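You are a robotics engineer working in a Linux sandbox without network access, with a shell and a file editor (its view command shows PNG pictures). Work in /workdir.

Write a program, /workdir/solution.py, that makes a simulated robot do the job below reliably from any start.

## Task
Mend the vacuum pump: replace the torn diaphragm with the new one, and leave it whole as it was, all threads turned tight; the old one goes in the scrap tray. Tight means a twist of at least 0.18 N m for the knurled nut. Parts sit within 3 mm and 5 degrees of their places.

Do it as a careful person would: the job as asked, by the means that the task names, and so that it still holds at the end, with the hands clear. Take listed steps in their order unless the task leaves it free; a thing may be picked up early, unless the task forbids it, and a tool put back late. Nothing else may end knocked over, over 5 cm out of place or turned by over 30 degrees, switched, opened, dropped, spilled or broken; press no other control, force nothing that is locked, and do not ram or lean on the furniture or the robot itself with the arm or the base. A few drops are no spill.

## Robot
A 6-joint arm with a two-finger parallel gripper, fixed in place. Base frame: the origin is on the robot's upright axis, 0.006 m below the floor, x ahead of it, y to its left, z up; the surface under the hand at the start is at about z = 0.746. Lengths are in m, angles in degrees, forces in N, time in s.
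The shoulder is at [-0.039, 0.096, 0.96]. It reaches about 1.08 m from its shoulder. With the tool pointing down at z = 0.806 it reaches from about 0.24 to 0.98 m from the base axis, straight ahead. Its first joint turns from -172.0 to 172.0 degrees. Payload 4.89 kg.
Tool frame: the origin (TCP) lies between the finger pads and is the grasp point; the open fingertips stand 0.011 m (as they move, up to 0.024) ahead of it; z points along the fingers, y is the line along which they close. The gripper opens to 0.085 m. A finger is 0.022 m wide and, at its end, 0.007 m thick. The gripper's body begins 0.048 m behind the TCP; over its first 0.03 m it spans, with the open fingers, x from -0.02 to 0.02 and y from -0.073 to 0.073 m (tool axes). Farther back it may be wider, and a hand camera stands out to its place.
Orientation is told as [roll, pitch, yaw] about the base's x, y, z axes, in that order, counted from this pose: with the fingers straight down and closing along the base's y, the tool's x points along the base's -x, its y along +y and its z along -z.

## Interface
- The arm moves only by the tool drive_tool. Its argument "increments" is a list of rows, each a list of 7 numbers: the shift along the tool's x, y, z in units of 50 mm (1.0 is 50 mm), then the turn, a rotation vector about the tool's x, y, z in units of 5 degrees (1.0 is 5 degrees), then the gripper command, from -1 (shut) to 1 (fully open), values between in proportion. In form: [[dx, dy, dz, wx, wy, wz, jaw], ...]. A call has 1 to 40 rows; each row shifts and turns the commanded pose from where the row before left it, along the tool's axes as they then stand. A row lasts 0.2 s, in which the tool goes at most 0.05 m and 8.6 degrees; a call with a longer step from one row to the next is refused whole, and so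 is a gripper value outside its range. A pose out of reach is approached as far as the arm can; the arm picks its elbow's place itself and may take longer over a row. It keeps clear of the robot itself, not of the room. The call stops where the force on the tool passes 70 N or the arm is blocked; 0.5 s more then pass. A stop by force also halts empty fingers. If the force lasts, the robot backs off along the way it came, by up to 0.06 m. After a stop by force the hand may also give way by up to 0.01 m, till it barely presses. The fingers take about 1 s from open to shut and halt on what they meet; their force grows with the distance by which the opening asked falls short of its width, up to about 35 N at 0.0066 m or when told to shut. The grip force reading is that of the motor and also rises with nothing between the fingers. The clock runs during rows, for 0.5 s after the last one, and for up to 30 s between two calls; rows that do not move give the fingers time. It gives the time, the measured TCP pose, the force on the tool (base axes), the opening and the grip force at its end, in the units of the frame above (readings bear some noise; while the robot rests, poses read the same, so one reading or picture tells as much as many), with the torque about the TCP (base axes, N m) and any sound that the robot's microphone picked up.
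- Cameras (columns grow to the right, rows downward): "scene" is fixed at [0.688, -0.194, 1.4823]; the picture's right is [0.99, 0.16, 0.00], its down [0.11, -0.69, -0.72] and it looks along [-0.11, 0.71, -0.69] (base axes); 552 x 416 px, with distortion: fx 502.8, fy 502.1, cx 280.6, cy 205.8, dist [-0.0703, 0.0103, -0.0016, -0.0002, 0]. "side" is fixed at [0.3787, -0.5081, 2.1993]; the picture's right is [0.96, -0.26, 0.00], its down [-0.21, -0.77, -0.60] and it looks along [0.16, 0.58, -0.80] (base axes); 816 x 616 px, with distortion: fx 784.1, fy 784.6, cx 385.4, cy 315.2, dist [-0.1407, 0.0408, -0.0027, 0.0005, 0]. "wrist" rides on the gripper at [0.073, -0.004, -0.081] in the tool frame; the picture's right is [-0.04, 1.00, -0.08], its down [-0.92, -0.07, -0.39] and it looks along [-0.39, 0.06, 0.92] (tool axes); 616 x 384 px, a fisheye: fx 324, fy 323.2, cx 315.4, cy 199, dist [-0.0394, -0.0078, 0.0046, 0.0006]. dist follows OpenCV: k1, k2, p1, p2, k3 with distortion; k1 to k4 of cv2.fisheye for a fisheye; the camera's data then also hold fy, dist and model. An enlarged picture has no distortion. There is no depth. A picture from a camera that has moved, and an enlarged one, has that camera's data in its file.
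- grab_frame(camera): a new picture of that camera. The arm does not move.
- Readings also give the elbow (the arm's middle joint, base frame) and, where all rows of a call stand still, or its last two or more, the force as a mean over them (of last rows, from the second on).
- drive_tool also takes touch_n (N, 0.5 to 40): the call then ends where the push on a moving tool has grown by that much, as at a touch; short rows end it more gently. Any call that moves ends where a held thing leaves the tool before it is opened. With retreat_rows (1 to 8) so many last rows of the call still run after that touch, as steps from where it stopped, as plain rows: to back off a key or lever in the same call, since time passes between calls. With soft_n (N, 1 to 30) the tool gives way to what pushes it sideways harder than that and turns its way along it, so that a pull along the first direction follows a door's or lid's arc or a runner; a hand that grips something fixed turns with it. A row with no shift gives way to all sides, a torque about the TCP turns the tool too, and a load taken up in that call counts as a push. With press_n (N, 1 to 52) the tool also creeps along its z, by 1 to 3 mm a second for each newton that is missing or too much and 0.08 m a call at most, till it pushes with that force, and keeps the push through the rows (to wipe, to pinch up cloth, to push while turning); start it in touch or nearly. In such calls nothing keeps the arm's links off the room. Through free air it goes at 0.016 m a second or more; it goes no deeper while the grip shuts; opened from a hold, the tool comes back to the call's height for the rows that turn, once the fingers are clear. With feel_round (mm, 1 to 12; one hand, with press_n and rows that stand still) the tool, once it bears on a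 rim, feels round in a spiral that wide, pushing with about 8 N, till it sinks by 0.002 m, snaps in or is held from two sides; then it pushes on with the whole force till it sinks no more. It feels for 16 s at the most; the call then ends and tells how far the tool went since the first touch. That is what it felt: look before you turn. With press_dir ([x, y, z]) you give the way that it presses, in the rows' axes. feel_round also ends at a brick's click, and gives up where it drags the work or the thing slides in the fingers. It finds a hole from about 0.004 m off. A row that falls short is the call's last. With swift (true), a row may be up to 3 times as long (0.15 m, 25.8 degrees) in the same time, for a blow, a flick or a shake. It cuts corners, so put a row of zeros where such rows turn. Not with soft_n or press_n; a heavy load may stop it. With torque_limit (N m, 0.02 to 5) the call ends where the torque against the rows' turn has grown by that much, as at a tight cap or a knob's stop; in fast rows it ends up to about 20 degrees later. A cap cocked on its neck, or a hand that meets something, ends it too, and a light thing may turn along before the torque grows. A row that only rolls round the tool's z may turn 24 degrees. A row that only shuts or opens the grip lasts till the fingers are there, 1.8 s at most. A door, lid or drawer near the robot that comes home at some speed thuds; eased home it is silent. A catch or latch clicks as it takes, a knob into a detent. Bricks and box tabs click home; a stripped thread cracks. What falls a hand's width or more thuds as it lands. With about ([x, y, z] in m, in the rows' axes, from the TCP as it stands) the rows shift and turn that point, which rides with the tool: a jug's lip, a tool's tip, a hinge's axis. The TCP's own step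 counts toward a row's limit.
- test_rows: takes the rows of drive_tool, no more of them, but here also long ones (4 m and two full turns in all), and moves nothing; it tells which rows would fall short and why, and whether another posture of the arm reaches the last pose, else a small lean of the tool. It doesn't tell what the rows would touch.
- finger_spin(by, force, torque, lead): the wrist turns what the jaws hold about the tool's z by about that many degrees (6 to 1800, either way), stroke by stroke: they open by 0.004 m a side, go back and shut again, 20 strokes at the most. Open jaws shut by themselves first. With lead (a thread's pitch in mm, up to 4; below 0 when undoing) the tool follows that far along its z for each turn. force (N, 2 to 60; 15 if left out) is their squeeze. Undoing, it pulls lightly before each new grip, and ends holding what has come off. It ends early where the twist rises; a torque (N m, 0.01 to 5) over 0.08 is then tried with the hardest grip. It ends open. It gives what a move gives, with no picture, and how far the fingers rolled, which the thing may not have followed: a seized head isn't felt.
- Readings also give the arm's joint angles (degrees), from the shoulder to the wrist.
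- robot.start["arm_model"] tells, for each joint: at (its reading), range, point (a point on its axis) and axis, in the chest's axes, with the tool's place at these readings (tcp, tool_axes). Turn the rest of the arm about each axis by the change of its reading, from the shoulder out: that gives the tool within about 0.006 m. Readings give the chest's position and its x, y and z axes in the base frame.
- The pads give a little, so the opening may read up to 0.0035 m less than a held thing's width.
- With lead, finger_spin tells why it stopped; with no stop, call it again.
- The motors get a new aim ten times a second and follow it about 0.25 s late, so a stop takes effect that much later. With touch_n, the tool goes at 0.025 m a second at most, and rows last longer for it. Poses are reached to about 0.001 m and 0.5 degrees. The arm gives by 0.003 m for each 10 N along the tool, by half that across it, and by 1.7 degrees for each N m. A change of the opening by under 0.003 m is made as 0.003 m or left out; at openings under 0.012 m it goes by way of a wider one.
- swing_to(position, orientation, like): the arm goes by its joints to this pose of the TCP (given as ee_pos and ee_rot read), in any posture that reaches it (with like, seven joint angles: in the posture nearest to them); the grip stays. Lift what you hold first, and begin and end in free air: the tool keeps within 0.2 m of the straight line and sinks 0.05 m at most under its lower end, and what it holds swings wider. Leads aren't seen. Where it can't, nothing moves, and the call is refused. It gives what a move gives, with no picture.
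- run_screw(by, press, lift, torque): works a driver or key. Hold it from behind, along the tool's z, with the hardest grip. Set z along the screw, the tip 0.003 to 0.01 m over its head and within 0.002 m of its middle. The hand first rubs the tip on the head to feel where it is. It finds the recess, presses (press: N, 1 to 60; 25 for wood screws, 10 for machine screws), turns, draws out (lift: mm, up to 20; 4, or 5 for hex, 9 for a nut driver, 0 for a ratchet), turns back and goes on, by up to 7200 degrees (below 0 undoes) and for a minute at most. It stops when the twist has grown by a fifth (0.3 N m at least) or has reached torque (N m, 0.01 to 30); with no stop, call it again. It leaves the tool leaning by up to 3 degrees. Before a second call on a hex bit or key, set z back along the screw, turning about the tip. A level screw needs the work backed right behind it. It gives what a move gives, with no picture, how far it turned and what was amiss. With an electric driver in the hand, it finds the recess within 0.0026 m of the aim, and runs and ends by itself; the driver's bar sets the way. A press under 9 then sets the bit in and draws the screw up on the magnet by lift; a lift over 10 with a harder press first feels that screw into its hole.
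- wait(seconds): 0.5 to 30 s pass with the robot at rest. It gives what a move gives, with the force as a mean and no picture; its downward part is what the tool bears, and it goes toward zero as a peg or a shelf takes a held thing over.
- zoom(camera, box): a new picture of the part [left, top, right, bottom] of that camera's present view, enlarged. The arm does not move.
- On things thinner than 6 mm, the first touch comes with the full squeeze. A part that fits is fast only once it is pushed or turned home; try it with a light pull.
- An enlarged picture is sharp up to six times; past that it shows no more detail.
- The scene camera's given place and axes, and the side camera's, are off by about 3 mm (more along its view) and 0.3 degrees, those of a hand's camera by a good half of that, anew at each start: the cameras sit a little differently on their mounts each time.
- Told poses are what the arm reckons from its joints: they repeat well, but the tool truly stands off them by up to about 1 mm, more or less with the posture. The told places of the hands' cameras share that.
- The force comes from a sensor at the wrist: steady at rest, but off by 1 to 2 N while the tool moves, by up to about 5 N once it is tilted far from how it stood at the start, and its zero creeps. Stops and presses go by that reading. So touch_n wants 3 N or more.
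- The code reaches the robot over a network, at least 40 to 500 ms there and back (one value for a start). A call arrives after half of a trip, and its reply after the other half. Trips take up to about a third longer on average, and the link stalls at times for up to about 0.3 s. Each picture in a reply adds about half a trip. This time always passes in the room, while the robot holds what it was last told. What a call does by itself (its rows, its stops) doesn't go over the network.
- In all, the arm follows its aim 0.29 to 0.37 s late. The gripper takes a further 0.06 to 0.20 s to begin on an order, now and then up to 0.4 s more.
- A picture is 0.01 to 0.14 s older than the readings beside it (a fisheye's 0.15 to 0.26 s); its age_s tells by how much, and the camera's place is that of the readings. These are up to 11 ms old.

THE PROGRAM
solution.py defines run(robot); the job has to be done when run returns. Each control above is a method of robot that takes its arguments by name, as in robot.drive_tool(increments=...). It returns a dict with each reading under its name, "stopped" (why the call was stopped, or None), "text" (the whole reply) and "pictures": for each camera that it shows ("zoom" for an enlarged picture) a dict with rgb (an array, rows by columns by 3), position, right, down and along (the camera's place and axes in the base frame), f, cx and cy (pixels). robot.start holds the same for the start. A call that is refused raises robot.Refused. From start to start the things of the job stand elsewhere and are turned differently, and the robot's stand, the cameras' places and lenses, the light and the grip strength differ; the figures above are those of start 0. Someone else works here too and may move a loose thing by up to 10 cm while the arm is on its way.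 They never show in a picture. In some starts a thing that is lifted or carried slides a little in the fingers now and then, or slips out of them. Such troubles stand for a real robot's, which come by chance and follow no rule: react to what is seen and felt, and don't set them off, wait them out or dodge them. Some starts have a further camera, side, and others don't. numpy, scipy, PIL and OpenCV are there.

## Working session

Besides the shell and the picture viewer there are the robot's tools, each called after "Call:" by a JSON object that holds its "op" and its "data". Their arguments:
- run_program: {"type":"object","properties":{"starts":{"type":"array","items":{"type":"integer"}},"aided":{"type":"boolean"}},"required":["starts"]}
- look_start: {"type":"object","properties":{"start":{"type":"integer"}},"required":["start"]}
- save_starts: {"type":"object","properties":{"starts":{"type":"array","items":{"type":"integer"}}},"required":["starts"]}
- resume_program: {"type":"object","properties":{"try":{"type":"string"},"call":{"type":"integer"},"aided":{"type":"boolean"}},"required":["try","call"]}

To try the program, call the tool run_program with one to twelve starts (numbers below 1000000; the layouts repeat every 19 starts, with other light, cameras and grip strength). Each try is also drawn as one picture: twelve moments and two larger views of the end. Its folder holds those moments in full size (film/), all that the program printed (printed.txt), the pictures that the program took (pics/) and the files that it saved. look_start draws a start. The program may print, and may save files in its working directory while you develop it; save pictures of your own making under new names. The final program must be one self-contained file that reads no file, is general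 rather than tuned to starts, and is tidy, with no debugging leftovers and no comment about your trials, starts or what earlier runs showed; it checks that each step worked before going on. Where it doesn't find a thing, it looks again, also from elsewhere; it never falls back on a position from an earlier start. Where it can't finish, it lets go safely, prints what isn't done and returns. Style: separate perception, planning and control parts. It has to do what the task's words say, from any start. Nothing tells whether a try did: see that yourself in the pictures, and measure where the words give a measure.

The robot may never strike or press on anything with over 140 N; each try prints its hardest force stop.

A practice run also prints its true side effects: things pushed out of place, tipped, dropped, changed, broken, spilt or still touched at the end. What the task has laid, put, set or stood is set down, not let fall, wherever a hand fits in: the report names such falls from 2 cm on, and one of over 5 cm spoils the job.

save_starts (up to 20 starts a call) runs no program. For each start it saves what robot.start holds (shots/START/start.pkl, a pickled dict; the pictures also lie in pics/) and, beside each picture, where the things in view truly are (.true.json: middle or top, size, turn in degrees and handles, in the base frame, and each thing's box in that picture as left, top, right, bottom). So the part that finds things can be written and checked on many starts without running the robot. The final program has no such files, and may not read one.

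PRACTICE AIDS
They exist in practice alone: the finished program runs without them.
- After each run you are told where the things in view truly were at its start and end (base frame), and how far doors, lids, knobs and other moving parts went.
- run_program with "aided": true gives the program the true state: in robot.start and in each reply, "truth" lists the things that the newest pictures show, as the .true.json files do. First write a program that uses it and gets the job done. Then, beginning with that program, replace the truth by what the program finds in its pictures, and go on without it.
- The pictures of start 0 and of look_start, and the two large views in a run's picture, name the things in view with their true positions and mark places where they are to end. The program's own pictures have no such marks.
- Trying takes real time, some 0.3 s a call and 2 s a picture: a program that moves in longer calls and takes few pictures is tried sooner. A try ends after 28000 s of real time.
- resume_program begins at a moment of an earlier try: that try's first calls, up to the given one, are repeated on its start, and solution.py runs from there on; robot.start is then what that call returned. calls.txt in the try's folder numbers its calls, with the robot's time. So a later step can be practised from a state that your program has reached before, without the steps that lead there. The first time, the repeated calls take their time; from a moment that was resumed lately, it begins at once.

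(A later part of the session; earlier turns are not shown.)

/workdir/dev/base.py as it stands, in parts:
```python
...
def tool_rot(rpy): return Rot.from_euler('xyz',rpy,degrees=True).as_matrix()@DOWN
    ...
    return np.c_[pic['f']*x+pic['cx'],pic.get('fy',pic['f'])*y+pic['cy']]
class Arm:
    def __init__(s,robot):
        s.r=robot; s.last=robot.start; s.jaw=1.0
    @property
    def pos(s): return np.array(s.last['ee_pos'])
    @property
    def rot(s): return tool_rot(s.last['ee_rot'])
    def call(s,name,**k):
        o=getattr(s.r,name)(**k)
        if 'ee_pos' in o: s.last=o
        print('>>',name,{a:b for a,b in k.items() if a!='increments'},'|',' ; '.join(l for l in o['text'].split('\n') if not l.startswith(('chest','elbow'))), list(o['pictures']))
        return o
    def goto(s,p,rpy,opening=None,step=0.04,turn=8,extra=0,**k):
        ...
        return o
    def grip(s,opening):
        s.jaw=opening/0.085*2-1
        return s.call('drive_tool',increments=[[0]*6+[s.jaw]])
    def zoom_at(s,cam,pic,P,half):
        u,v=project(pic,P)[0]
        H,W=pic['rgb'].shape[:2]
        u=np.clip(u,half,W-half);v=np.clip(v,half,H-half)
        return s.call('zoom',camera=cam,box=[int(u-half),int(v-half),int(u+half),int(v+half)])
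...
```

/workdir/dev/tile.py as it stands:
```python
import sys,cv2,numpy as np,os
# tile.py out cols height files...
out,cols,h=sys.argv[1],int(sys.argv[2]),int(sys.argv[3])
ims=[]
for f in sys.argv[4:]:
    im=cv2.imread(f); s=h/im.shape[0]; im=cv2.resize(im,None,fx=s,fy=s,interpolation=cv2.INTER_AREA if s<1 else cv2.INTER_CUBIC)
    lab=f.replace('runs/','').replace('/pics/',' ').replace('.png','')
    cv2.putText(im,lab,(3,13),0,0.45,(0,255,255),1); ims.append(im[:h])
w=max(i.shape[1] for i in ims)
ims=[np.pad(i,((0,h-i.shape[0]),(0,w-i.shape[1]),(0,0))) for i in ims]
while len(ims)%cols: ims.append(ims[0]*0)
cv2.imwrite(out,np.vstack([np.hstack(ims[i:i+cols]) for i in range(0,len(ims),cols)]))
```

View /workdir/dev/t.png

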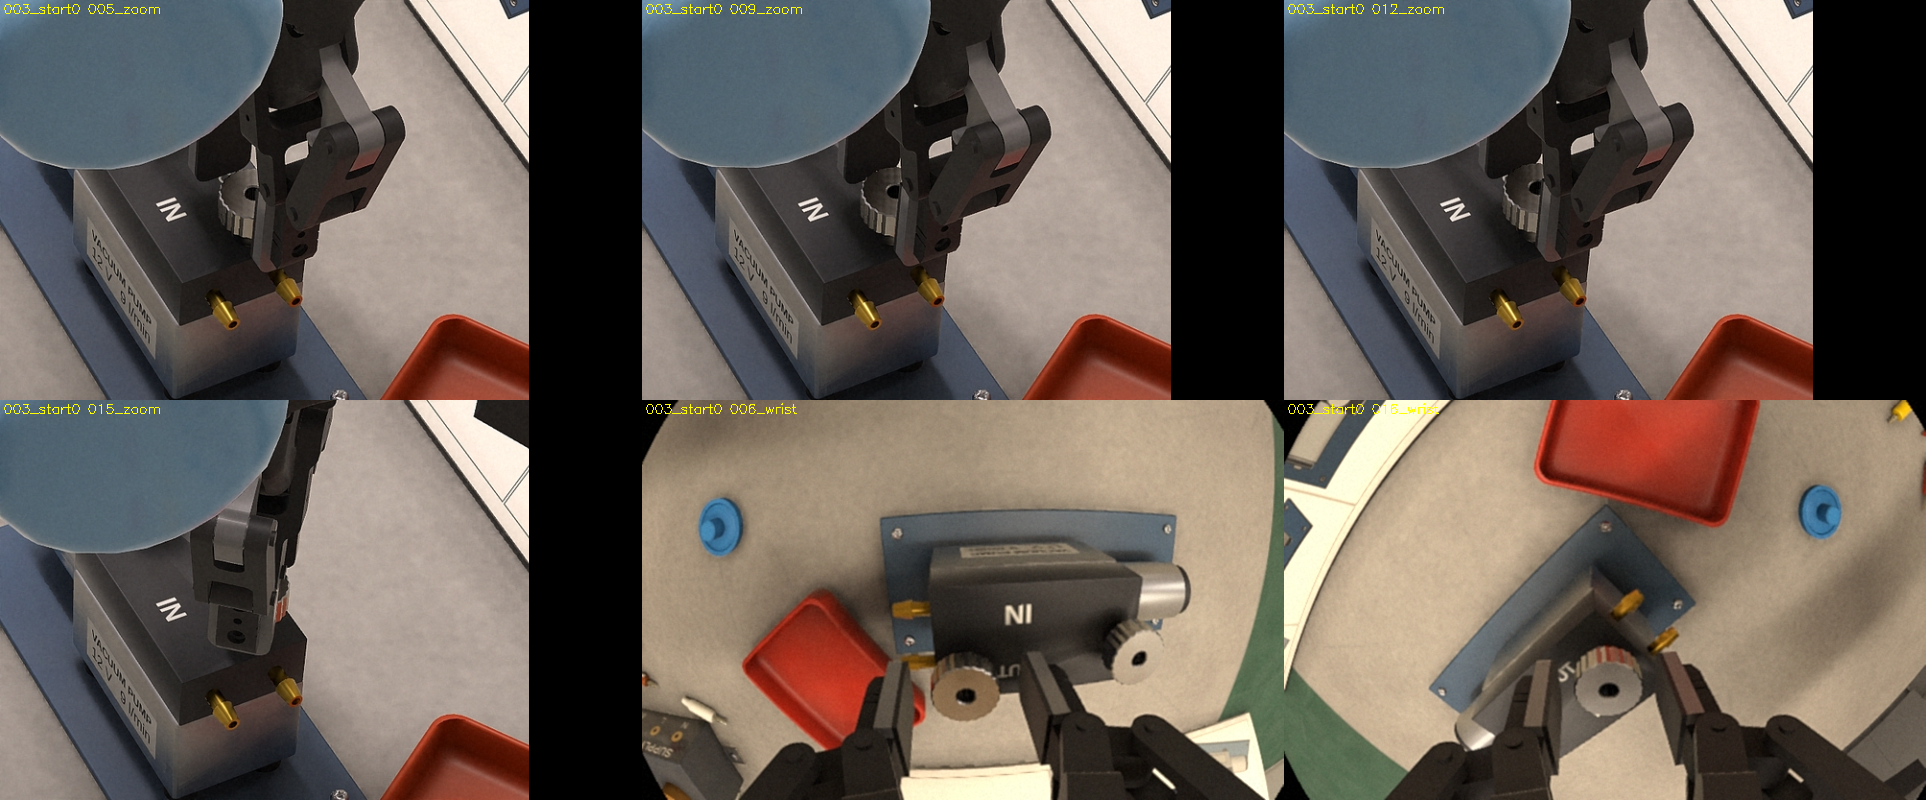

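```bash
cd /workdir; cat >> dev/base.py <<'E'
def show(o):
    print('   T',[(t['name'],t.get('centre'),t['yaw'],t.get('tilt'),t.get('foot_top_z')) for t in o.get('truth',[]) if 'nut' in t['name'] or 'head' in t['name'] or 'diaph' in t['name']])
E
cat > dev/e1.py <<'E'
def run(robot):
    a=Arm(robot); s=robot.start
    sc=a.call('grab_frame',camera='scene')['pictures']['scene']
    for i in range(4):
        o=a.call('finger_spin',by=-1800,lead=-1.0); show(o); print(o['stopped'])
        if o['stopped'] or o['opening']<0.028: break
    a.jaw=-1
    p=a.pos; y=a.last['ee_rot'][2]
    a.zoom_at('scene',sc,p-[0,0,0.02],40)
    o=a.goto(p+[0,0,0.04],a.last['ee_rot'],touch_n=6); show(o)
    a.zoom_at('scene',sc,p-[0,0,0.02],40)
    a.call('grab_frame',camera='wrist')
    for row in [[0,0,0],[0,0,0],[0.02,0,0],[0,0,0],[0.02,0,0],[0.02,0,0],[-0.02,0,0],[-0.02,0,0],[-0.02,0,0],[0,0.02,0],[0,0.02,0],[0,-0.02,0],[0,-0.02,0],[0,0,-1],[0,0,0],[0,0,1],[0,0,0],[1,0,0],[0,0,0],[-1,0,0],[0,0,0]]:
        print(row,end=' ')
        a.call('drive_tool',increments=[row+[0,0,0,-1]])
    a.call('wait',seconds=1)
E
cat dev/base.py dev/e1.py > solution.py
```

```text
(no output)
```

Call:
{"op": "resume_program", "data": {"try": "003_start0", "call": 10, "aided": true}}

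```text
start 0: the program ran to its end; ended at 299 s after 28 calls; force stops 0; side effects: pump nut1 is still touched; picture: runs/004_start0/film.png
truly, at the start (base frame, m): new diaphragm middle [0.702, 0.244, 0.756], turned 89.0 degrees; pump head middle [0.648, 0.423, 0.812], turned -56.0 degrees; knurled nut middle [0.625, 0.457, 0.835], turned -172.0 degrees; knurled nut middle [0.669, 0.406, 0.834], turned -56.0 degrees; scrap tray top [0.761, 0.364, 0.75], turned 67.0 degrees
truly, at the end (base frame, m): new diaphragm middle [0.702, 0.244, 0.756], turned 89.0 degrees; pump head middle [0.648, 0.423, 0.812], turned -56.0 degrees; knurled nut middle [0.625, 0.457, 0.835], turned -172.0 degrees; knurled nut middle [0.669, 0.406, 0.886], turned 85.0 degrees; scrap tray top [0.761, 0.364, 0.75], turned 67.0 degrees; scrap tray middle [0.761, 0.364, 0.758], turned 67.0 degrees; pump leaflet middle [0.81, 0.663, 0.882], turned -60.0 degrees; white banana plug middle [0.88, 0.259, 0.752], turned 100.0 degrees; yellow banana plug middle [0.794, 0.129, 0.752], turned 123.0 degrees; red banana plug middle [0.728, 0.087, 0.752], turned 166.0 degrees; brown banana plug middle [0.905, 0.163, 0.752], turned 106.0 degrees; blue banana plug middle [0.858, 0.124, 0.752], turned 145.0 degrees
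 0.07, -0.02] ; opening: 0.0244 ; grip_force: 34.4 ; joint angles: [23.2, 35.5, 0.0, 69.4, 103.8, 90.3, -150.2] ; joints allow a turn about the tool's z of: [320.0, -20.0] []
[0, 0, 1] >> drive_tool {} | clock: 290.3 ; ee_pos: [0.6693, 0.4061, 0.9108] ; ee_rot: [0.8, -0.8, 173.3] ; force: [1.3, -0.2, 0.1] ; torque: [0.03, 0.18, -0.01] ; opening: 0.0244 ; grip_force: 34.4 ; joint angles: [23.2, 37.6, 0.0, 73.7, 110.2, 90.3, -150.1] ; joints allow a turn about the tool's z of: [320.0, -20.0] []
[0, 0, 0] >> drive_tool {} | clock: 291.5 ; ee_pos: [0.6693, 0.406, 0.9107] ; ee_rot: [0.8, -0.8, 173.3] ; force: [1.2, -0.4, 0.2] ; mean force: [1.19, -0.36, 0.22] ; torque: [0.06, 0.17, -0.02] ; opening: 0.0244 ; grip_force: 34.9 ; joint angles: [23.2, 37.6, 0.0, 73.7, 110.2, 90.3, -150.1] ; joints allow a turn about the tool's z of: [320.0, -20.0] []
[1, 0, 0] >> drive_tool {} | clock: 292.8 ; ee_pos: [0.7193, 0.4, 0.9103] ; ee_rot: [0.8, -0.9, 173.3] ; force: [0.6, -0.4, -0.6] ; torque: [0.04, 0.07, -0.03] ; opening: 0.024 ; grip_force: 34.6 ; joint angles: [21.3, 43.0, 0.0, 64.2, 106.1, 90.3, -152.0] ; joints allow a turn about the tool's z of: [320.0, -20.0] []
[0, 0, 0] >> drive_tool {} | clock: 294.0 ; ee_pos: [0.7194, 0.3999, 0.9101] ; ee_rot: [0.8, -0.8, 173.3] ; force: [0.6, -0.1, -0.5] ; mean force: [0.32, -0.31, -0.59] ; torque: [0.0, 0.1, -0.03] ; opening: 0.024 ; grip_force: 34.4 ; joint angles: [21.3, 43.0, 0.0, 64.3, 106.3, 90.3, -152.0] ; joints allow a turn about the tool's z of: [320.0, -20.0] []
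[-1, 0, 0] >> drive_tool {} | clock: 295.3 ; ee_pos: [0.6696, 0.406, 0.9109] ; ee_rot: [0.8, -0.7, 173.3] ; force: [0.7, -0.4, -0.1] ; torque: [0.08, 0.12, -0.03] ; opening: 0.024 ; grip_force: 34.6 ; joint angles: [23.2, 37.6, 0.0, 73.7, 110.3, 90.3, -150.1] ; joints allow a turn about the tool's z of: [320.0, -20.0] []
[0, 0, 0] >> drive_tool {} | clock: 296.6 ; ee_pos: [0.6697, 0.406, 0.9109] ; ee_rot: [0.8, -0.8, 173.3] ; force: [0.9, -0.5, -0.3] ; mean force: [0.92, -0.61, -0.13] ; torque: [0.09, 0.14, -0.04] ; opening: 0.024 ; grip_force: 35.1 ; joint angles: [23.2, 37.6, 0.0, 73.6, 110.2, 90.3, -150.1] ; joints allow a turn about the tool's z of: [320.0, -20.0] []
>> wait {'seconds': 1} | clock: 298.4 ; ee_pos: [0.6697, 0.406, 0.9109] ; ee_rot: [0.8, -0.8, 173.3] ; force: [0.9, -0.7, -0.2] ; mean force: [0.9, -0.58, -0.1] ; torque: [0.1, 0.15, -0.04] ; opening: 0.024 ; grip_force: 34.4 ; joint angles: [23.2, 37.6, 0.0, 73.6, 110.2, 90.3, -150.1] []
```

```bash
cd /workdir; d=$(ls -d runs/* | tail -1); cut -c1-420 $d/printed.txt;  python3 dev/tile.py dev/t.png 3 500 $d/pics/*_zoom.png $d/pics/*_wrist.png
```

```text
>> grab_frame {'camera': 'scene'} | taken ['scene']
>> finger_spin {'by': -1800, 'lead': -1.0} | clock: 265.6 ; ee_pos: [0.6697, 0.4059, 0.8708] ; ee_rot: [0.8, -0.8, 173.3] ; force: [0.9, -0.4, -0.8] ; torque: [0.06, 0.15, -0.03] ; opening: 0.0244 ; grip_force: 35.4 ; joint angles: [23.2, 39.9, 0.0, 76.1, 114.9, 90.3, -150.1] ; fingers rolled: -720.0 ; strokes: 5 ; stopped: it has come off its thread and is still held []
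   T [('new diaphragm', [0.702, 0.244, 0.756], 89.0, 0, [0.745, 0.767]), ('pump head', [0.648, 0.423, 0.812], -56.0, 0, [0.8, 0.824]), ('knurled nut', [0.625, 0.457, 0.835], -172.0, 0, [0.824, 0.846]), ('knurled nut', [0.669, 0.406, 0.846], 85.0, 1, [0.835, 0.857])]
it has come off its thread and is still held
>> zoom {'camera': 'scene', 'box': [284, 189, 364, 269]} | 5.19 times; it has an f, cx and cy of its own ['zoom']
>> drive_tool {'touch_n': 6} | clock: 268.8 ; ee_pos: [0.6696, 0.4059, 0.9111] ; ee_rot: [0.8, -0.8, 173.3] ; force: [0.9, -0.7, -0.6] ; torque: [0.12, 0.13, -0.02] ; opening: 0.0244 ; grip_force: 34.4 ; joint angles: [23.2, 37.6, 0.0, 73.6, 110.1, 90.3, -150.1] ; joints allow a turn about the tool's z of: [320.0, -20.0] []
   T [('new diaphragm', [0.702, 0.244, 0.756], 89.0, 0, [0.745, 0.767]), ('pump head', [0.648, 0.423, 0.812], -56.0, 0, [0.8, 0.824]), ('knurled nut', [0.625, 0.457, 0.835], -172.0, 0, [0.824, 0.846]), ('knurled nut', [0.669, 0.406, 0.886], 85.0, 1, [0.876, 0.897])]
>> zoom {'camera': 'scene', 'box': [284, 189, 364, 269]} | 5.19 times; it has an f, cx and cy of its own ['zoom']
>> grab_frame {'camera': 'wrist'} | taken ['wrist']
[0, 0, 0] >> drive_tool {} | clock: 271.2 ; ee_pos: [0.6697, 0.4059, 0.911] ; ee_rot: [0.8, -0.8, 173.3] ; force: [1.1, -0.7, -0.4] ; mean force: [1.02, -0.76, -0.47] ; torque: [0.12, 0.16, -0.03] ; opening: 0.0244 ; grip_force: 35.1 ; joint angles: [23.2, 37.6, 0.0, 73.6, 110.1, 90.3, -150.1] ; joints allow a turn about the tool's z of: [320.0, -20.0] []
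[0, 0, 0] >> drive_tool {} | clock: 272.4 ; ee_pos: [0.6697, 0.4059, 0.9111] ; ee_rot: [0.8, -0.8, 173.3] ; force: [1.0, -0.8, -0.4] ; mean force: [1.04, -0.77, -0.45] ; torque: [0.13, 0.14, -0.03] ; opening: 0.0244 ; grip_force: 34.8 ; joint angles: [23.2, 37.6, 0.0, 73.6, 110.1, 90.3, -150.1] ; joints allow a turn about the tool's z of: [320.0, -20.0] []
[0.02, 0, 0] >> drive_tool {} | clock: 273.7 ; ee_pos: [0.6707, 0.4061, 0.9109] ; ee_rot: [0.8, -0.8, 173.3] ; force: [0.7, -0.7, -0.4] ; torque: [0.08, 0.1, -0.01] ; opening: 0.0244 ; grip_force: 35.1 ; joint angles: [23.2, 37.7, 0.0, 73.4, 110.1, 90.3, -150.2] ; joints allow a turn about the tool's z of: [320.0, -20.0] []
[0, 0, 0] >> drive_tool {} | clock: 275.0 ; ee_pos: [0.6707, 0.4062, 0.911] ; ee_rot: [0.8, -0.8, 173.3] ; force: [0.8, -0.9, -0.4] ; mean force: [0.61, -0.76, -0.29] ; torque: [0.12, 0.1, -0.01] ; opening: 0.0244 ; grip_force: 34.6 ; joint angles: [23.2, 37.7, 0.0, 73.4, 110.1, 90.3, -150.2] ; joints allow a turn about the tool's z of: [320.0, -20.0] []
[0.02, 0, 0] >> drive_tool {} | clock: 276.2 ; ee_pos: [0.6717, 0.4053, 0.9108] ; ee_rot: [0.8, -0.8, 173.3] ; force: [0.7, -0.5, 0.0] ; torque: [0.04, 0.1, -0.02] ; opening: 0.0244 ; grip_force: 35.3 ; joint angles: [23.1, 37.8, 0.0, 73.3, 110.0, 90.3, -150.3] ; joints allow a turn about the tool's z of: [320.0, -20.0] []
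[0.02, 0, 0] >> drive_tool {} | clock: 277.5 ; ee_pos: [0.6728, 0.4055, 0.9106] ; ee_rot: [0.8, -0.8, 173.3] ; force: [0.7, 0.1, -0.4] ; torque: [0.0, 0.1, -0.02] ; opening: 0.0244 ; grip_force: 35.0 ; joint angles: [23.1, 37.9, 0.0, 73.1, 110.0, 90.3, -150.3] ; joints allow a turn about the tool's z of: [320.0, -20.0] []
[-0.02, 0, 0] >> drive_tool {} | clock: 278.8 ; ee_pos: [0.672, 0.4055, 0.9107] ; ee_rot: [0.8, -0.8, 173.3] ; force: [0.0, -0.4, -0.4] ; torque: [0.06, 0.01, -0.02] ; opening: 0.0244 ; grip_force: 35.3 ; joint angles: [23.1, 37.8, 0.0, 73.3, 110.1, 90.3, -150.2] ; joints allow a turn about the tool's z of: [320.0, -20.0] []
[-0.02, 0, 0] >> drive_tool {} | clock: 280.0 ; ee_pos: [0.6705, 0.4062, 0.9104] ; ee_rot: [0.8, -0.8, 173.4] ; force: [0.6, -0.6, 0.0] ; torque: [0.1, 0.06, -0.03] ; opening: 0.0244 ; grip_force: 35.0 ; joint angles: [23.2, 37.8, 0.0, 73.4, 110.1, 90.3, -150.2] ; joints allow a turn about the tool's z of: [320.0, -20.0] []
[-0.02, 0, 0] >> drive_tool {} | clock: 281.3 ; ee_pos: [0.6696, 0.4059, 0.9115] ; ee_rot: [0.8, -0.8, 173.3] ; force: [0.9, -0.3, -0.6] ; torque: [0.05, 0.12, -0.04] ; opening: 0.0244 ; grip_force: 34.9 ; joint angles: [23.2, 37.6, 0.0, 73.6, 110.1, 90.3, -150.1] ; joints allow a turn about the tool's z of: [320.0, -20.0] []
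[0, 0.02, 0] >> drive_tool {} | clock: 282.5 ; ee_pos: [0.6698, 0.4047, 0.9114] ; ee_rot: [0.8, -0.8, 173.3] ; force: [0.7, -0.5, -0.2] ; torque: [0.08, 0.1, -0.03] ; opening: 0.0244 ; grip_force: 34.9 ; joint angles: [23.1, 37.5, 0.0, 73.7, 110.2, 90.3, -150.2] ; joints allow a turn about the tool's z of: [320.0, -20.0] []
[0, 0.02, 0] >> drive_tool {} | clock: 283.8 ; ee_pos: [0.669, 0.4038, 0.9113] ; ee_rot: [0.7, -0.8, 173.3] ; force: [0.5, 0.6, -0.3] ; torque: [-0.08, 0.08, -0.03] ; opening: 0.0244 ; grip_force: 34.4 ; joint angles: [23.1, 37.4, 0.0, 74.0, 110.3, 90.3, -150.3] ; joints allow a turn about the tool's z of: [320.0, -20.0] []
[0, -0.02, 0] >> drive_tool {} | clock: 285.1 ; ee_pos: [0.6697, 0.405, 0.9109] ; ee_rot: [0.8, -0.8, 173.3] ; force: [0.1, 0.8, 0.2] ; torque: [-0.1, 0.04, -0.02] ; opening: 0.0244 ; grip_force: 34.8 ; joint angles: [23.1, 37.6, 0.0, 73.7, 110.2, 90.3, -150.2] ; joints allow a turn about the tool's z of: [320.0, -20.0] []
[0, -0.02, 0] >> drive_tool {} | clock: 286.3 ; ee_pos: [0.6696, 0.406, 0.9109] ; ee_rot: [0.8, -0.8, 173.4] ; force: [0.4, 0.1, 0.1] ; torque: [-0.05, 0.06, -0.04] ; opening: 0.0244 ; grip_force: 35.2 ; joint angles: [23.2, 37.6, 0.0, 73.6, 110.1, 90.3, -150.1] ; joints allow a turn about the tool's z of: [320.0, -20.0] []
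[0, 0, -1] >> drive_tool {} | clock: 287.6 ; ee_pos: [0.6707, 0.406, 0.9614] ; ee_rot: [0.8, -0.8, 173.3] ; force: [0.6, -1.1, 0.1] ; torque: [0.15, 0.09, -0.02] ; opening: 0.0244 ; grip_force: 34.9 ; joint angles: [23.2, 35.5, 0.0, 69.4, 103.8, 90.3, -150.2] ; joints allow a turn about the tool's z of: [320.0, -20.0] []
[0, 0, 0] >> drive_tool {} | clock: 288.9 ; ee_pos: [0.6708, 0.4061, 0.9612] ; ee_rot: [0.8, -0.8, 173.3] ; force: [0.5, -1.0, 0.0] ; mean force: [0.63, -1.0, -0.19] ; torque: [0.14, 0.07, -0.02] ; opening: 0.0244 ; grip_force: 34.4 ; joint angles: [23.2, 35.5, 0.0, 69.4, 103.8, 90.3, -150.2] ; joints allow a turn about the tool's z of: [320.0, -20.0] []
[0, 0, 1] >> drive_tool {} | clock: 290.3 ; ee_pos: [0.6693, 0.4061, 0.9108] ; ee_rot: [0.8, -0.8, 173.3] ; force: [1.3, -0.2, 0.1] ; torque: [0.03, 0.18, -0.01] ; opening: 0.0244 ; grip_force: 34.4 ; joint angles: [23.2, 37.6, 0.0, 73.7, 110.2, 90.3, -150.1] ; joints allow a turn about the tool's z of: [320.0, -20.0] []
[0, 0, 0] >> drive_tool {} | clock: 291.5 ; ee_pos: [0.6693, 0.406, 0.9107] ; ee_rot: [0.8, -0.8, 173.3] ; force: [1.2, -0.4, 0.2] ; mean force: [1.19, -0.36, 0.22] ; torque: [0.06, 0.17, -0.02] ; opening: 0.0244 ; grip_force: 34.9 ; joint angles: [23.2, 37.6, 0.0, 73.7, 110.2, 90.3, -150.1] ; joints allow a turn about the tool's z of: [320.0, -20.0] []
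[1, 0, 0] >> drive_tool {} | clock: 292.8 ; ee_pos: [0.7193, 0.4, 0.9103] ; ee_rot: [0.8, -0.9, 173.3] ; force: [0.6, -0.4, -0.6] ; torque: [0.04, 0.07, -0.03] ; opening: 0.024 ; grip_force: 34.6 ; joint angles: [21.3, 43.0, 0.0, 64.2, 106.1, 90.3, -152.0] ; joints allow a turn about the tool's z of: [320.0, -20.0] []
[0, 0, 0] >> drive_tool {} | clock: 294.0 ; ee_pos: [0.7194, 0.3999, 0.9101] ; ee_rot: [0.8, -0.8, 173.3] ; force: [0.6, -0.1, -0.5] ; mean force: [0.32, -0.31, -0.59] ; torque: [0.0, 0.1, -0.03] ; opening: 0.024 ; grip_force: 34.4 ; joint angles: [21.3, 43.0, 0.0, 64.3, 106.3, 90.3, -152.0] ; joints allow a turn about the tool's z of: [320.0, -20.0] []
[-1, 0, 0] >> drive_tool {} | clock: 295.3 ; ee_pos: [0.6696, 0.406, 0.9109] ; ee_rot: [0.8, -0.7, 173.3] ; force: [0.7, -0.4, -0.1] ; torque: [0.08, 0.12, -0.03] ; opening: 0.024 ; grip_force: 34.6 ; joint angles: [23.2, 37.6, 0.0, 73.7, 110.3, 90.3, -150.1] ; joints allow a turn about the tool's z of: [320.0, -20.0] []
[0, 0, 0] >> drive_tool {} | clock: 296.6 ; ee_pos: [0.6697, 0.406, 0.9109] ; ee_rot: [0.8, -0.8, 173.3] ; force: [0.9, -0.5, -0.3] ; mean force: [0.92, -0.61, -0.13] ; torque: [0.09, 0.14, -0.04] ; opening: 0.024 ; grip_force: 35.1 ; joint angles: [23.2, 37.6, 0.0, 73.6, 110.2, 90.3, -150.1] ; joints allow a turn about the tool's z of: [320.0, -20.0] []
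>> wait {'seconds': 1} | clock: 298.4 ; ee_pos: [0.6697, 0.406, 0.9109] ; ee_rot: [0.8, -0.8, 173.3] ; force: [0.9, -0.7, -0.2] ; mean force: [0.9, -0.58, -0.1] ; torque: [0.1, 0.15, -0.04] ; opening: 0.024 ; grip_force: 34.4 ; joint angles: [23.2, 37.6, 0.0, 73.6, 110.2, 90.3, -150.1] []
```

View /workdir/dev/t.png

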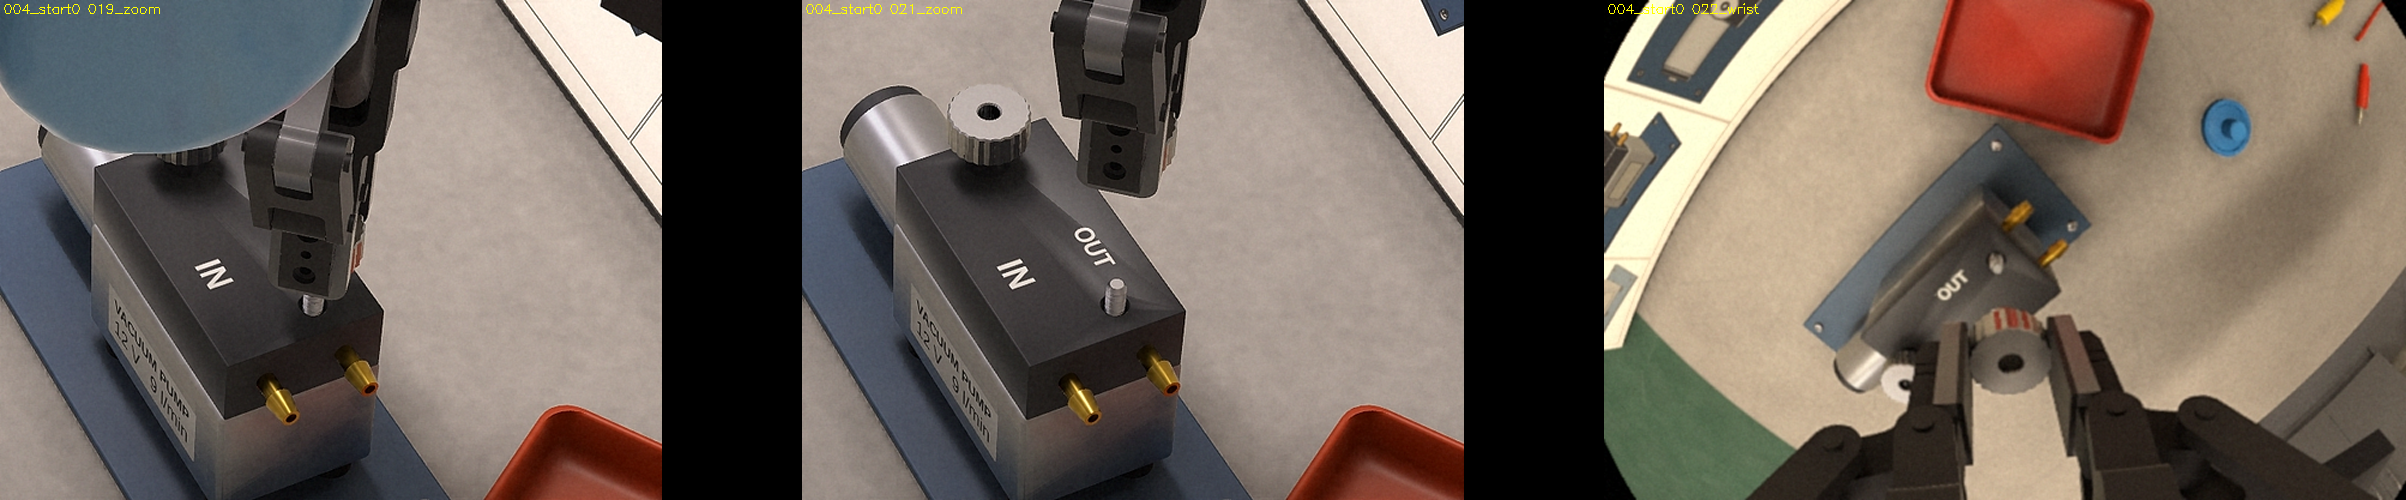

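```bash
cd /workdir; python3 - <<'E'
s=open('dev/base.py').read()
i=s.index('class Arm:'); j=s.index('    def grip(s')
s=s[:i]+'''def down(yaw): return tool_rot([0,0,yaw])
class Arm:
    def __init__(s,robot):
        s.r=robot; s.last=robot.start
        if 'ee_pos' not in s.last: s.last=robot.wait(seconds=0.5)
        s.jaw=-1 if s.last['grip_force']>5 else min(1,s.last['opening']/0.085*2-1)
        s.sync()
    def sync(s): s.ap=s.pos; s.aR=s.rot
    @property
    def pos(s): return np.array(s.last['ee_pos'])
    @property
    def rot(s): return tool_rot(s.last['ee_rot'])
    def call(s,name,**k):
        o=getattr(s.r,name)(**k)
        if 'ee_pos' in o:
            s.last=o
            skip=('chest','elbow','joint','clock','ee_','force','torque','opening','grip_force','mean force')
            print('>>',name[:6],{a:b for a,b in k.items() if a!='increments'},o['clock'],o['ee_pos'],o['ee_rot'],'err',np.round((s.pos-s.ap)*1000,1),'F',o.get('mean force',o['force']),o['torque'],o['opening'],o['grip_force'],'j6',o['joint angles'][6],' ; '.join(l for l in o['text'].split('\\n') if not l.startswith(skip)))
            if o['stopped'] or name!='drive_tool' or 'press_n' in k or 'soft_n' in k: s.sync()
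        return o
    def goto(s,p,R1=None,opening=None,step=0.04,turn=8,extra=0,**k):
        if opening is not None: s.jaw=opening/0.085*2-1
        R0=s.aR;p0=s.ap;p=np.array(p,float)
        if R1 is None: R1=R0
        if np.ndim(R1)==0: R1=down(R1)
        w=Rot.from_matrix(R0.T@R1).as_rotvec()
        n=int(max(1,np.ceil(np.linalg.norm(p-p0)/step),np.ceil(np.degrees(np.linalg.norm(w))/turn)))
        rows=[]
        for i in range(n):
            R=R0@Rot.from_rotvec(w*i/n).as_matrix()
            rows.append([*(R.T@(p-p0)/n/0.05),*(np.degrees(w)/n/5),s.jaw])
        rows+=[[0]*6+[s.jaw]]*extra
        rows=[[float(x) for x in r] for r in rows]
        s.ap=p;s.aR=R1
        for i in range(0,len(rows),40):
            o=s.call('drive_tool',increments=rows[i:i+40],**k)
        return o
    def up(s,d,**k): return s.goto(s.ap+[0,0,d],**k)
'''+s[j:]
s=s.replace("""print('   T',[(t['name'],t.get('centre'),t['yaw'],t.get('tilt'),t.get('foot_top_z'))""","""print('   T',[(t['name'][:6],*t.get('centre'),t['yaw'],t.get('tilt'),t.get('foot_top_z'))""")
open('dev/base.py','w').write(s)
E
cat > dev/e1.py <<'E'
def run(robot):
    a=Arm(robot); s=robot.start
    o=a.call('grab_frame',camera='scene'); sc=o['pictures']['scene']
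    wr=a.call('grab_frame',camera='wrist')['pictures']['wrist']
    hy=-56; ex=np.array([np.cos(np.radians(hy)),np.sin(np.radians(hy)),0]); ey=np.cross([0,0,1],ex)
    c=np.array([0.648,0.423,0])-0.0075*ex; Z=np.array([0,0,1.])
    a.goto(a.ap,100); a.goto(a.ap,34)
    p1=c-0.11*ey+0.05*ex
    a.goto(p1+0.9*Z); a.goto(p1+0.79*Z); a.goto(p1+0.77*Z,touch_n=3,step=0.002)
    a.call('zoom',camera='wrist',box=[220,180,420,380])
    a.grip(0.04); a.up(0.05); show(a.call('grab_frame',camera='wrist'))
    a.up(0.08)
    n=np.array([0.625,0.457,0.846])
    a.goto(n+0.06*Z,34); a.goto(n+0.011*Z)
    a.call('zoom',camera='wrist',box=[220,180,420,380])
    for i in range(6):
        o=a.call('finger_spin',by=-1800,lead=-1.0); show(o)
        if o['stopped'] or o['opening']<0.028: break
    a.jaw=-1
    a.up(0.03); a.goto(a.ap,34+(a.last['ee_rot'][2]-34)/2); a.goto(a.ap,34)
    p2=c-0.11*ey-0.03*ex
    a.goto(p2+0.9*Z); a.goto(p2+0.79*Z); a.goto(p2+0.77*Z,touch_n=3,step=0.002)
    a.grip(0.04); a.up(0.12)
    a.goto(c+0.89*Z,-56,opening=0.075)
    a.call('zoom',camera='wrist',box=[150,40,480,370])
    a.goto(c+0.829*Z)
    a.call('grab_frame',camera='wrist')
    a.grip(0); show(a.call('grab_frame',camera='wrist'))
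    a.up(0.05,touch_n=15); show(a.call('grab_frame',camera='wrist'))
    p3=c-0.19*ey
    a.goto(p3+0.89*Z); a.goto(p3+0.785*Z); a.goto(p3+0.76*Z,touch_n=3,step=0.002)
    a.grip(0.075); a.up(0.05); a.call('zoom',camera='wrist',box=[150,40,480,370]); a.up(0.08)
    a.zoom_at('scene',sc,c+0.8*Z,40)
    a.goto(c+0.88*Z,34,opening=0.04)
    o=a.call('grab_frame',camera='wrist'); print(o['truth'][:6])
    a.zoom_at('wrist',o['pictures']['wrist'],c+0.8*Z,120)
E
cat dev/base.py dev/e1.py > solution.py; cat runs/004_start0/calls.txt | head -20
```

```text
1 3.6 s drive_tool
2 5.8 s drive_tool
3 8.8 s drive_tool
4 9.2 s zoom
5 9.8 s grab_frame
6 58.1 s finger_spin
7 58.5 s zoom
8 128.8 s finger_spin
9 129.2 s zoom
10 202.9 s finger_spin
11 203.2 s grab_frame
12 265.6 s finger_spin
13 265.9 s zoom
14 268.8 s drive_tool
15 269.2 s zoom
16 269.7 s grab_frame
17 271.2 s drive_tool
18 272.4 s drive_tool
19 273.7 s drive_tool
20 275.0 s drive_tool
```

Call:
{"op": "resume_program", "data": {"try": "004_start0", "call": 14, "aided": true}}

```text
start 0: the program ran to its end; ended at 553 s after 46 calls; force stops 0; side effects: none; picture: runs/005_start0/film.png
truly, at the start (base frame, m): new diaphragm middle [0.702, 0.244, 0.756], turned 89.0 degrees; pump head middle [0.648, 0.423, 0.812], turned -56.0 degrees; knurled nut middle [0.625, 0.457, 0.835], turned -172.0 degrees; knurled nut middle [0.669, 0.406, 0.834], turned -56.0 degrees; scrap tray top [0.761, 0.364, 0.75], turned 67.0 degrees
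truly, at the end (base frame, m): new diaphragm middle [0.702, 0.244, 0.756], turned 89.0 degrees; pump head middle [0.648, 0.423, 0.812], turned -56.0 degrees; knurled nut middle [0.723, 0.505, 0.757], turned -179.0 degrees; knurled nut middle [0.581, 0.326, 0.757], turned -54.0 degrees; scrap tray top [0.761, 0.364, 0.75], turned 67.0 degrees; scrap tray middle [0.761, 0.364, 0.758], turned 67.0 degrees; pump leaflet middle [0.81, 0.663, 0.882], turned -60.0 degrees; white banana plug middle [0.88, 0.259, 0.752], turned 100.0 degrees; yellow banana plug middle [0.794, 0.129, 0.752], turned 123.0 degrees; red banana plug middle [0.728, 0.087, 0.752], turned 166.0 degrees; brown banana plug middle [0.905, 0.163, 0.752], turned 106.0 degrees; blue banana plug middle [0.858, 0.124, 0.752], turned 145.0 degrees
urle', 0.723, 0.505, 0.757, -179.0, 0, [0.746, 0.767]), ('knurle', 0.581, 0.326, 0.757, -54.0, 0, [0.746, 0.767])]
>> drive_ {'touch_n': 15} 531.2 [0.7234, 0.5048, 0.8878] [0.4, -0.4, -156.4] err [79.6 75.6  8.8] F [0.7, -0.3, -0.5] [0.05, 0.11, -0.04] 0.0 25.8 j6 -175.4 
   T [('new di', 0.702, 0.244, 0.756, 89.0, 0, [0.745, 0.767]), ('pump h', 0.648, 0.423, 0.812, -56.0, 0, [0.8, 0.824]), ('knurle', 0.723, 0.505, 0.757, -179.0, 0, [0.746, 0.767]), ('knurle', 0.581, 0.326, 0.757, -54.0, 0, [0.746, 0.767])]
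>> drive_ {} 533.8 [0.6482, 0.6796, 0.8976] [0.6, -0.4, -156.4] err [161.9 356.6   7.6] F [1.2, 0.1, 0.1] [0.01, 0.18, -0.02] 0.0 25.0 j6 -162.9 
>> drive_ {} 535.5 [0.6481, 0.6787, 0.792] [0.5, -0.5, -156.4] err [161.8 355.7   7. ] F [0.3, -0.6, 0.2] [0.06, 0.05, -0.01] 0.0 26.0 j6 -163.0 
>> drive_ {'touch_n': 3} 539.3 [0.648, 0.6784, 0.7698] [0.4, -0.5, -156.4] err [161.7 355.4   9.8] F [1.3, 0.2, 0.1] [-0.03, 0.19, -0.02] 0.0 26.2 j6 -163.0 stopped in row 13: the force on the tool changed by as much as was asked; the commanded pose now lies on the row's line, as far along as the tool got
>> drive_ {} 541.7 [0.6475, 0.6781, 0.7693] [0.5, -0.5, -156.4] err [-0.5 -0.3 -0.5] F [1.07, -0.23, -0.03] [0.02, 0.17, 0.0] 0.0752 0.0 j6 -163.0 
>> drive_ {} 543.2 [0.6479, 0.6782, 0.8196] [0.4, -0.5, -156.4] err [-0.1 -0.2 -0.2] F [0.7, 0.1, -0.5] [-0.03, 0.11, -0.02] 0.0752 0.0 j6 -163.0 
>> drive_ {} 545.2 [0.6473, 0.6784, 0.8991] [0.4, -0.4, -156.4] err [-0.7  0.  -0.7] F [0.8, -0.4, -0.7] [0.05, 0.12, -0.03] 0.0752 0.1 j6 -163.0 
>> drive_ {} 551.3 [0.6423, 0.4286, 0.8802] [-0.1, 0.0, 33.6] err [-1.5 -0.6  0.2] F [1.4, -0.5, -0.4] [0.06, 0.18, -0.02] 0.04 0.1 j6 -7.9 
[{'name': 'new diaphragm', 'centre': [0.702, 0.244, 0.756], 'size': [0.039, 0.039, 0.019], 'yaw': 89.0, 'tilt': 0, 'foot_top_z': [0.745, 0.767]}, {'name': 'pump head', 'centre': [0.648, 0.423, 0.812], 'size': [0.103, 0.05, 0.023], 'yaw': -56.0, 'tilt': 0, 'foot_top_z': [0.8, 0.824]}, {'name': 'knurled nut', 'centre': [0.723, 0.505, 0.757], 'size': [0.024, 0.024, 0.021], 'yaw': -179.0, 'tilt': 0, 'foot_top_z': [0.746, 0.767]}, {'name': 'knurled nut', 'centre': [0.581, 0.326, 0.757], 'size': [0.024, 0.024, 0.021], 'yaw': -54.0, 'tilt': 0, 'foot_top_z': [0.746, 0.767]}, {'name': 'scrap tray', 'top': [0.761, 0.364,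 0.75], 'size': [0.103, 0.083], 'yaw': 67.0}, {'name': 'scrap tray', 'centre': [0.761, 0.364, 0.758], 'size': [0.109, 0.089, 0.024], 'yaw': 67.0, 'tilt': 0, 'foot_top_z': [0.746, 0.77]}]
```

```bash
cd /workdir; d=$(ls -d runs/* | tail -1); cut -c1-330 $d/printed.txt | head -48;  python3 dev/tile.py dev/t.png 4 420 $(ls $d/pics/*_zoom.png $d/pics/*_wrist.png | tail -12)
```

```text
>> drive_ {} 273.1 [0.6695, 0.406, 0.9106] [0.2, -0.1, 100.2] err [-0.1 -0.1 -0.5] F [0.8, 0.2, -0.3] [-0.03, 0.08, -0.06] 0.0244 35.4 j6 -77.2 
>> drive_ {} 276.0 [0.6694, 0.406, 0.9109] [0.1, -0.1, 34.3] err [-0.2 -0.1 -0.2] F [0.0, -0.9, 0.0] [0.1, 0.0, -0.03] 0.0244 34.4 j6 -11.3 
>> drive_ {} 277.8 [0.5808, 0.3256, 0.8998] [0.1, -0.1, 34.4] err [ 0.2 -0.7 -0.2] F [0.8, -0.4, -0.4] [0.06, 0.14, -0.02] 0.0244 34.6 j6 -15.0 
>> drive_ {} 279.5 [0.5811, 0.326, 0.7895] [0.1, -0.1, 34.4] err [ 0.5 -0.3 -0.5] F [1.0, -0.7, 0.6] [0.09, 0.14, -0.01] 0.0244 35.1 j6 -15.0 
>> drive_ {'touch_n': 3} 281.8 [0.5813, 0.3261, 0.7818] [0.2, -0.1, 34.4] err [ 0.7 -0.2 11.8] F [0.7, -0.9, -0.1] [0.13, 0.08, -0.03] 0.024 35.1 j6 -15.0 stopped in row 7: the force on the tool changed by as much as was asked; the commanded pose now lies on the row's line, as far along as the tool got
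>> drive_ {} 284.0 [0.5813, 0.3261, 0.7818] [0.1, -0.1, 34.4] err [0. 0. 0.] F [0.64, -0.76, 0.08] [0.15, 0.08, -0.03] 0.04 0.0 j6 -15.0 
>> drive_ {} 285.5 [0.5811, 0.326, 0.8314] [0.1, -0.1, 34.4] err [-0.2 -0.1 -0.4] F [0.5, -0.5, -0.9] [0.06, 0.08, -0.04] 0.04 0.1 j6 -15.0 
   T [('new di', 0.702, 0.244, 0.756, 89.0, 0, [0.745, 0.767]), ('pump h', 0.648, 0.423, 0.812, -56.0, 0, [0.8, 0.824]), ('knurle', 0.625, 0.457, 0.835, -172.0, 0, [0.824, 0.846]), ('knurle', 0.581, 0.326, 0.757, -54.0, 0, [0.746, 0.767])]
>> drive_ {} 287.5 [0.5804, 0.3262, 0.9116] [0.1, -0.1, 34.4] err [-0.9  0.1 -0.2] F [1.1, -1.4, -0.1] [0.18, 0.16, -0.02] 0.04 0.0 j6 -15.0 
>> drive_ {} 289.4 [0.6248, 0.4574, 0.9058] [-0.4, 0.2, 33.9] err [-0.2  0.4 -0.2] F [0.1, -0.8, 0.1] [0.1, -0.01, -0.03] 0.04 0.0 j6 -5.3 
>> drive_ {} 290.8 [0.625, 0.4571, 0.8565] [-0.3, 0.1, 33.9] err [ 0.   0.1 -0.5] F [0.8, 0.1, -0.3] [-0.01, 0.12, -0.03] 0.04 0.1 j6 -5.4 
>> finger {'by': -1800, 'lead': -1.0} 359.3 [0.6257, 0.4557, 0.8587] [-1.0, 0.5, -176.5] err [ 0.7 -1.3  1.7] F [0.66, -0.44, 0.31] [0.05, 0.09, -0.02] 0.0344 0.2 j6 -155.5 fingers rolled: -870.0 ; strokes: 6
   T [('new di', 0.702, 0.244, 0.756, 89.0, 0, [0.745, 0.767]), ('pump h', 0.648, 0.423, 0.812, -56.0, 0, [0.8, 0.824]), ('knurle', 0.625, 0.457, 0.837, -19.0, 0, [0.827, 0.848]), ('knurle', 0.581, 0.326, 0.757, -54.0, 0, [0.746, 0.767])]
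>> finger {'by': -1800, 'lead': -1.0} 422.4 [0.6261, 0.4559, 0.8609] [-0.6, -0.7, -176.5] err [0.4 0.2 2.2] F [0.38, -0.28, 0.33] [0.07, 0.09, -0.02] 0.0344 0.0 j6 -155.5 fingers rolled: -720.0 ; strokes: 5
   T [('new di', 0.702, 0.244, 0.756, 89.0, 0, [0.745, 0.767]), ('pump h', 0.648, 0.423, 0.812, -56.0, 0, [0.8, 0.824]), ('knurle', 0.625, 0.457, 0.839, -19.0, 0, [0.829, 0.85]), ('knurle', 0.581, 0.326, 0.757, -54.0, 0, [0.746, 0.767])]
>> finger {'by': -1800, 'lead': -1.0} 487.3 [0.6259, 0.4562, 0.8633] [0.0, -0.7, -176.4] err [-0.2  0.3  2.4] F [0.09, -0.02, 0.02] [0.02, 0.02, -0.02] 0.0344 0.0 j6 -155.4 fingers rolled: -720.0 ; strokes: 5
   T [('new di', 0.702, 0.244, 0.756, 89.0, 0, [0.745, 0.767]), ('pump h', 0.648, 0.423, 0.812, -56.0, 0, [0.8, 0.824]), ('knurle', 0.625, 0.457, 0.841, -19.0, 0, [0.83, 0.852]), ('knurle', 0.581, 0.326, 0.757, -54.0, 0, [0.746, 0.767])]
>> finger {'by': -1800, 'lead': -1.0} 505.3 [0.6264, 0.4564, 0.8683] [0.0, -0.6, -176.4] err [0.5 0.2 5. ] F [0.8, -0.7, -0.6] [0.11, 0.11, -0.04] 0.0224 34.4 j6 -155.5 fingers rolled: -180.0 ; strokes: 2 ; stopped: it has come off its thread and is still held
   T [('new di', 0.702, 0.244, 0.756, 89.0, 0, [0.745, 0.767]), ('pump h', 0.648, 0.423, 0.812, -56.0, 0, [0.8, 0.824]), ('knurle', 0.625, 0.457, 0.846, 161.0, 1, [0.835, 0.857]), ('knurle', 0.581, 0.326, 0.757, -54.0, 0, [0.746, 0.767])]
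>> drive_ {} 506.6 [0.6263, 0.4564, 0.8984] [0.0, -0.6, -176.4] err [-0.1  0.   0.1] F [0.3, -0.5, -1.0] [0.07, 0.07, -0.04] 0.0224 34.4 j6 -155.5 
>> drive_ {} 508.4 [0.6253, 0.4583, 0.899] [0.0, -0.6, -156.4] err [-1.1  1.9  0.7] F [0.9, -0.1, -0.1] [0.01, 0.14, -0.03] 0.0224 34.9 j6 -175.2 out of reach, approached as far as the arm can: row 4 (row 4: joint 6 at its end (1 is at the shoulder); short by 0.001 m and 7.0 degrees)
>> drive_ {} 509.7 [0.6251, 0.4591, 0.899] [0.5, -0.7, -155.9] err [-1.3  2.7  0.7] F [0.6, -0.4, -0.8] [0.05, 0.08, -0.04] 0.0224 34.6 j6 -175.5 out of reach, approached as far as the arm can: row 1 (row 1: joint 6 at its end (1 is at the shoulder); short by 0.001 m and 7.0 degrees)
>> drive_ {} 511.3 [0.725, 0.5064, 0.8989] [0.5, -0.8, -156.4] err [189.2 113.8  -1.1] F [0.5, -0.1, -0.8] [0.01, 0.08, -0.01] 0.0224 34.6 j6 -175.4 
>> drive_ {} 513.0 [0.7239, 0.5051, 0.789] [0.5, -0.7, -156.4] err [188.1 112.5  -1. ] F [0.6, -0.1, 0.2] [0.01, 0.07, 0.0] 0.0224 34.9 j6 -175.4 
>> drive_ {'touch_n': 3} 515.6 [0.7243, 0.5053, 0.7791] [0.5, -0.7, -156.4] err [188.5 112.7   9.1] F [0.9, 0.0, 0.2] [0.02, 0.12, -0.02] 0.0224 34.8 j6 -175.4 stopped in row 9: the force on the tool changed by as much as was asked; the commanded pose now lies on the row's line, as far along as the tool got
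>> drive_ {} 517.2 [0.7242, 0.5053, 0.7791] [0.5, -0.7, -156.4] err [-0.1  0.   0. ] F [0.83, -0.14, -0.14] [0.01, 0.13, -0.02] 0.0404 0.0 j6 -175.4 
>> drive_ {} 519.8 [0.7236, 0.5044, 0.899] [0.4, -0.5, -156.4] err [-0.7 -0.9 -0.1] F [0.9, 0.2, -1.2] [-0.01, 0.12, -0.03] 0.0404 0.1 j6 -175.5 
>> drive_ {} 522.7 [0.7237, 0.5054, 0.899] [0.4, -0.5, -156.4] err [79.9 76.2  9. ] F [1.0, 0.6, -0.8] [-0.07, 0.16, -0.03] 0.0756 0.0 j6 -175.4 out of reach, approached as far as the arm can: row 1 (row 1: joint 6 at its end (1 is at the shoulder); short by 0.009 m and 8.0 degrees)
>> drive_ {} 524.7 [0.7241, 0.5042, 0.8377] [0.4, -0.5, -156.4] err [80.3 75.   8.7] F [0.6, -0.7, -0.1] [0.1, 0.09, -0.02] 0.0756 0.1 j6 -175.5 
>> drive_ {} 527.6 [0.7238, 0.5044, 0.8377] [0.4, -0.5, -156.4] err [80.  75.2  8.7] F [0.35, -0.75, 0.16] [0.14, 0.06, -0.02] 0.0 25.9 j6 -175.5 
   T [('new di', 0.702, 0.244, 0.756, 89.0, 0, [0.745, 0.767]), ('pump h', 0.648, 0.423, 0.812, -56.0, 0, [0.8, 0.824]), ('knurle', 0.723, 0.505, 0.757, -179.0, 0, [0.746, 0.767]), ('knurle', 0.581, 0.326, 0.757, -54.0, 0, [0.746, 0.767])]
>> drive_ {'touch_n': 15} 531.2 [0.7234, 0.5048, 0.8878] [0.4, -0.4, -156.4] err [79.6 75.6  8.8] F [0.7, -0.3, -0.5] [0.05, 0.11, -0.04] 0.0 25.8 j6 -175.4 
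   T [('new di', 0.702, 0.244, 0.756, 89.0, 0, [0.745, 0.767]), ('pump h', 0.648, 0.423, 0.812, -56.0, 0, [0.8, 0.824]), ('knurle', 0.723, 0.505, 0.757, -179.0, 0, [0.746, 0.767]), ('knurle', 0.581, 0.326, 0.757, -54.0, 0, [0.746, 0.767])]
>> drive_ {} 533.8 [0.6482, 0.6796, 0.8976] [0.6, -0.4, -156.4] err [161.9 356.6   7.6] F [1.2, 0.1, 0.1] [0.01, 0.18, -0.02] 0.0 25.0 j6 -162.9 
>> drive_ {} 535.5 [0.6481, 0.6787, 0.792] [0.5, -0.5, -156.4] err [161.8 355.7   7. ] F [0.3, -0.6, 0.2] [0.06, 0.05, -0.01] 0.0 26.0 j6 -163.0 
>> drive_ {'touch_n': 3} 539.3 [0.648, 0.6784, 0.7698] [0.4, -0.5, -156.4] err [161.7 355.4   9.8] F [1.3, 0.2, 0.1] [-0.03, 0.19, -0.02] 0.0 26.2 j6 -163.0 stopped in row 13: the force on the tool changed by as much as was asked; the commanded pose now lies on the row's line, as far along as the tool got
>> drive_ {} 541.7 [0.6475, 0.6781, 0.7693] [0.5, -0.5, -156.4] err [-0.5 -0.3 -0.5] F [1.07, -0.23, -0.03] [0.02, 0.17, 0.0] 0.0752 0.0 j6 -163.0 
>> drive_ {} 543.2 [0.6479, 0.6782, 0.8196] [0.4, -0.5, -156.4] err [-0.1 -0.2 -0.2] F [0.7, 0.1, -0.5] [-0.03, 0.11, -0.02] 0.0752 0.0 j6 -163.0 
>> drive_ {} 545.2 [0.6473, 0.6784, 0.8991] [0.4, -0.4, -156.4] err [-0.7  0.  -0.7] F [0.8, -0.4, -0.7] [0.05, 0.12, -0.03] 0.0752 0.1 j6 -163.0 
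>> drive_ {} 551.3 [0.6423, 0.4286, 0.8802] [-0.1, 0.0, 33.6] err [-1.5 -0.6  0.2] F [1.4, -0.5, -0.4] [0.06, 0.18, -0.02] 0.04 0.1 j6 -7.9 
[{'name': 'new diaphragm', 'centre': [0.702, 0.244, 0.756], 'size': [0.039, 0.039, 0.019], 'yaw': 89.0, 'tilt': 0, 'foot_top_z': [0.745, 0.767]}, {'name': 'pump head', 'centre': [0.648, 0.423, 0.812], 'size': [0.103, 0.05, 0.023], 'yaw': -56.0, 'tilt': 0, 'foot_top_z': [0.8, 0.824]}, {'name': 'knurled nut', 'centre': [0.723, 0.5
```

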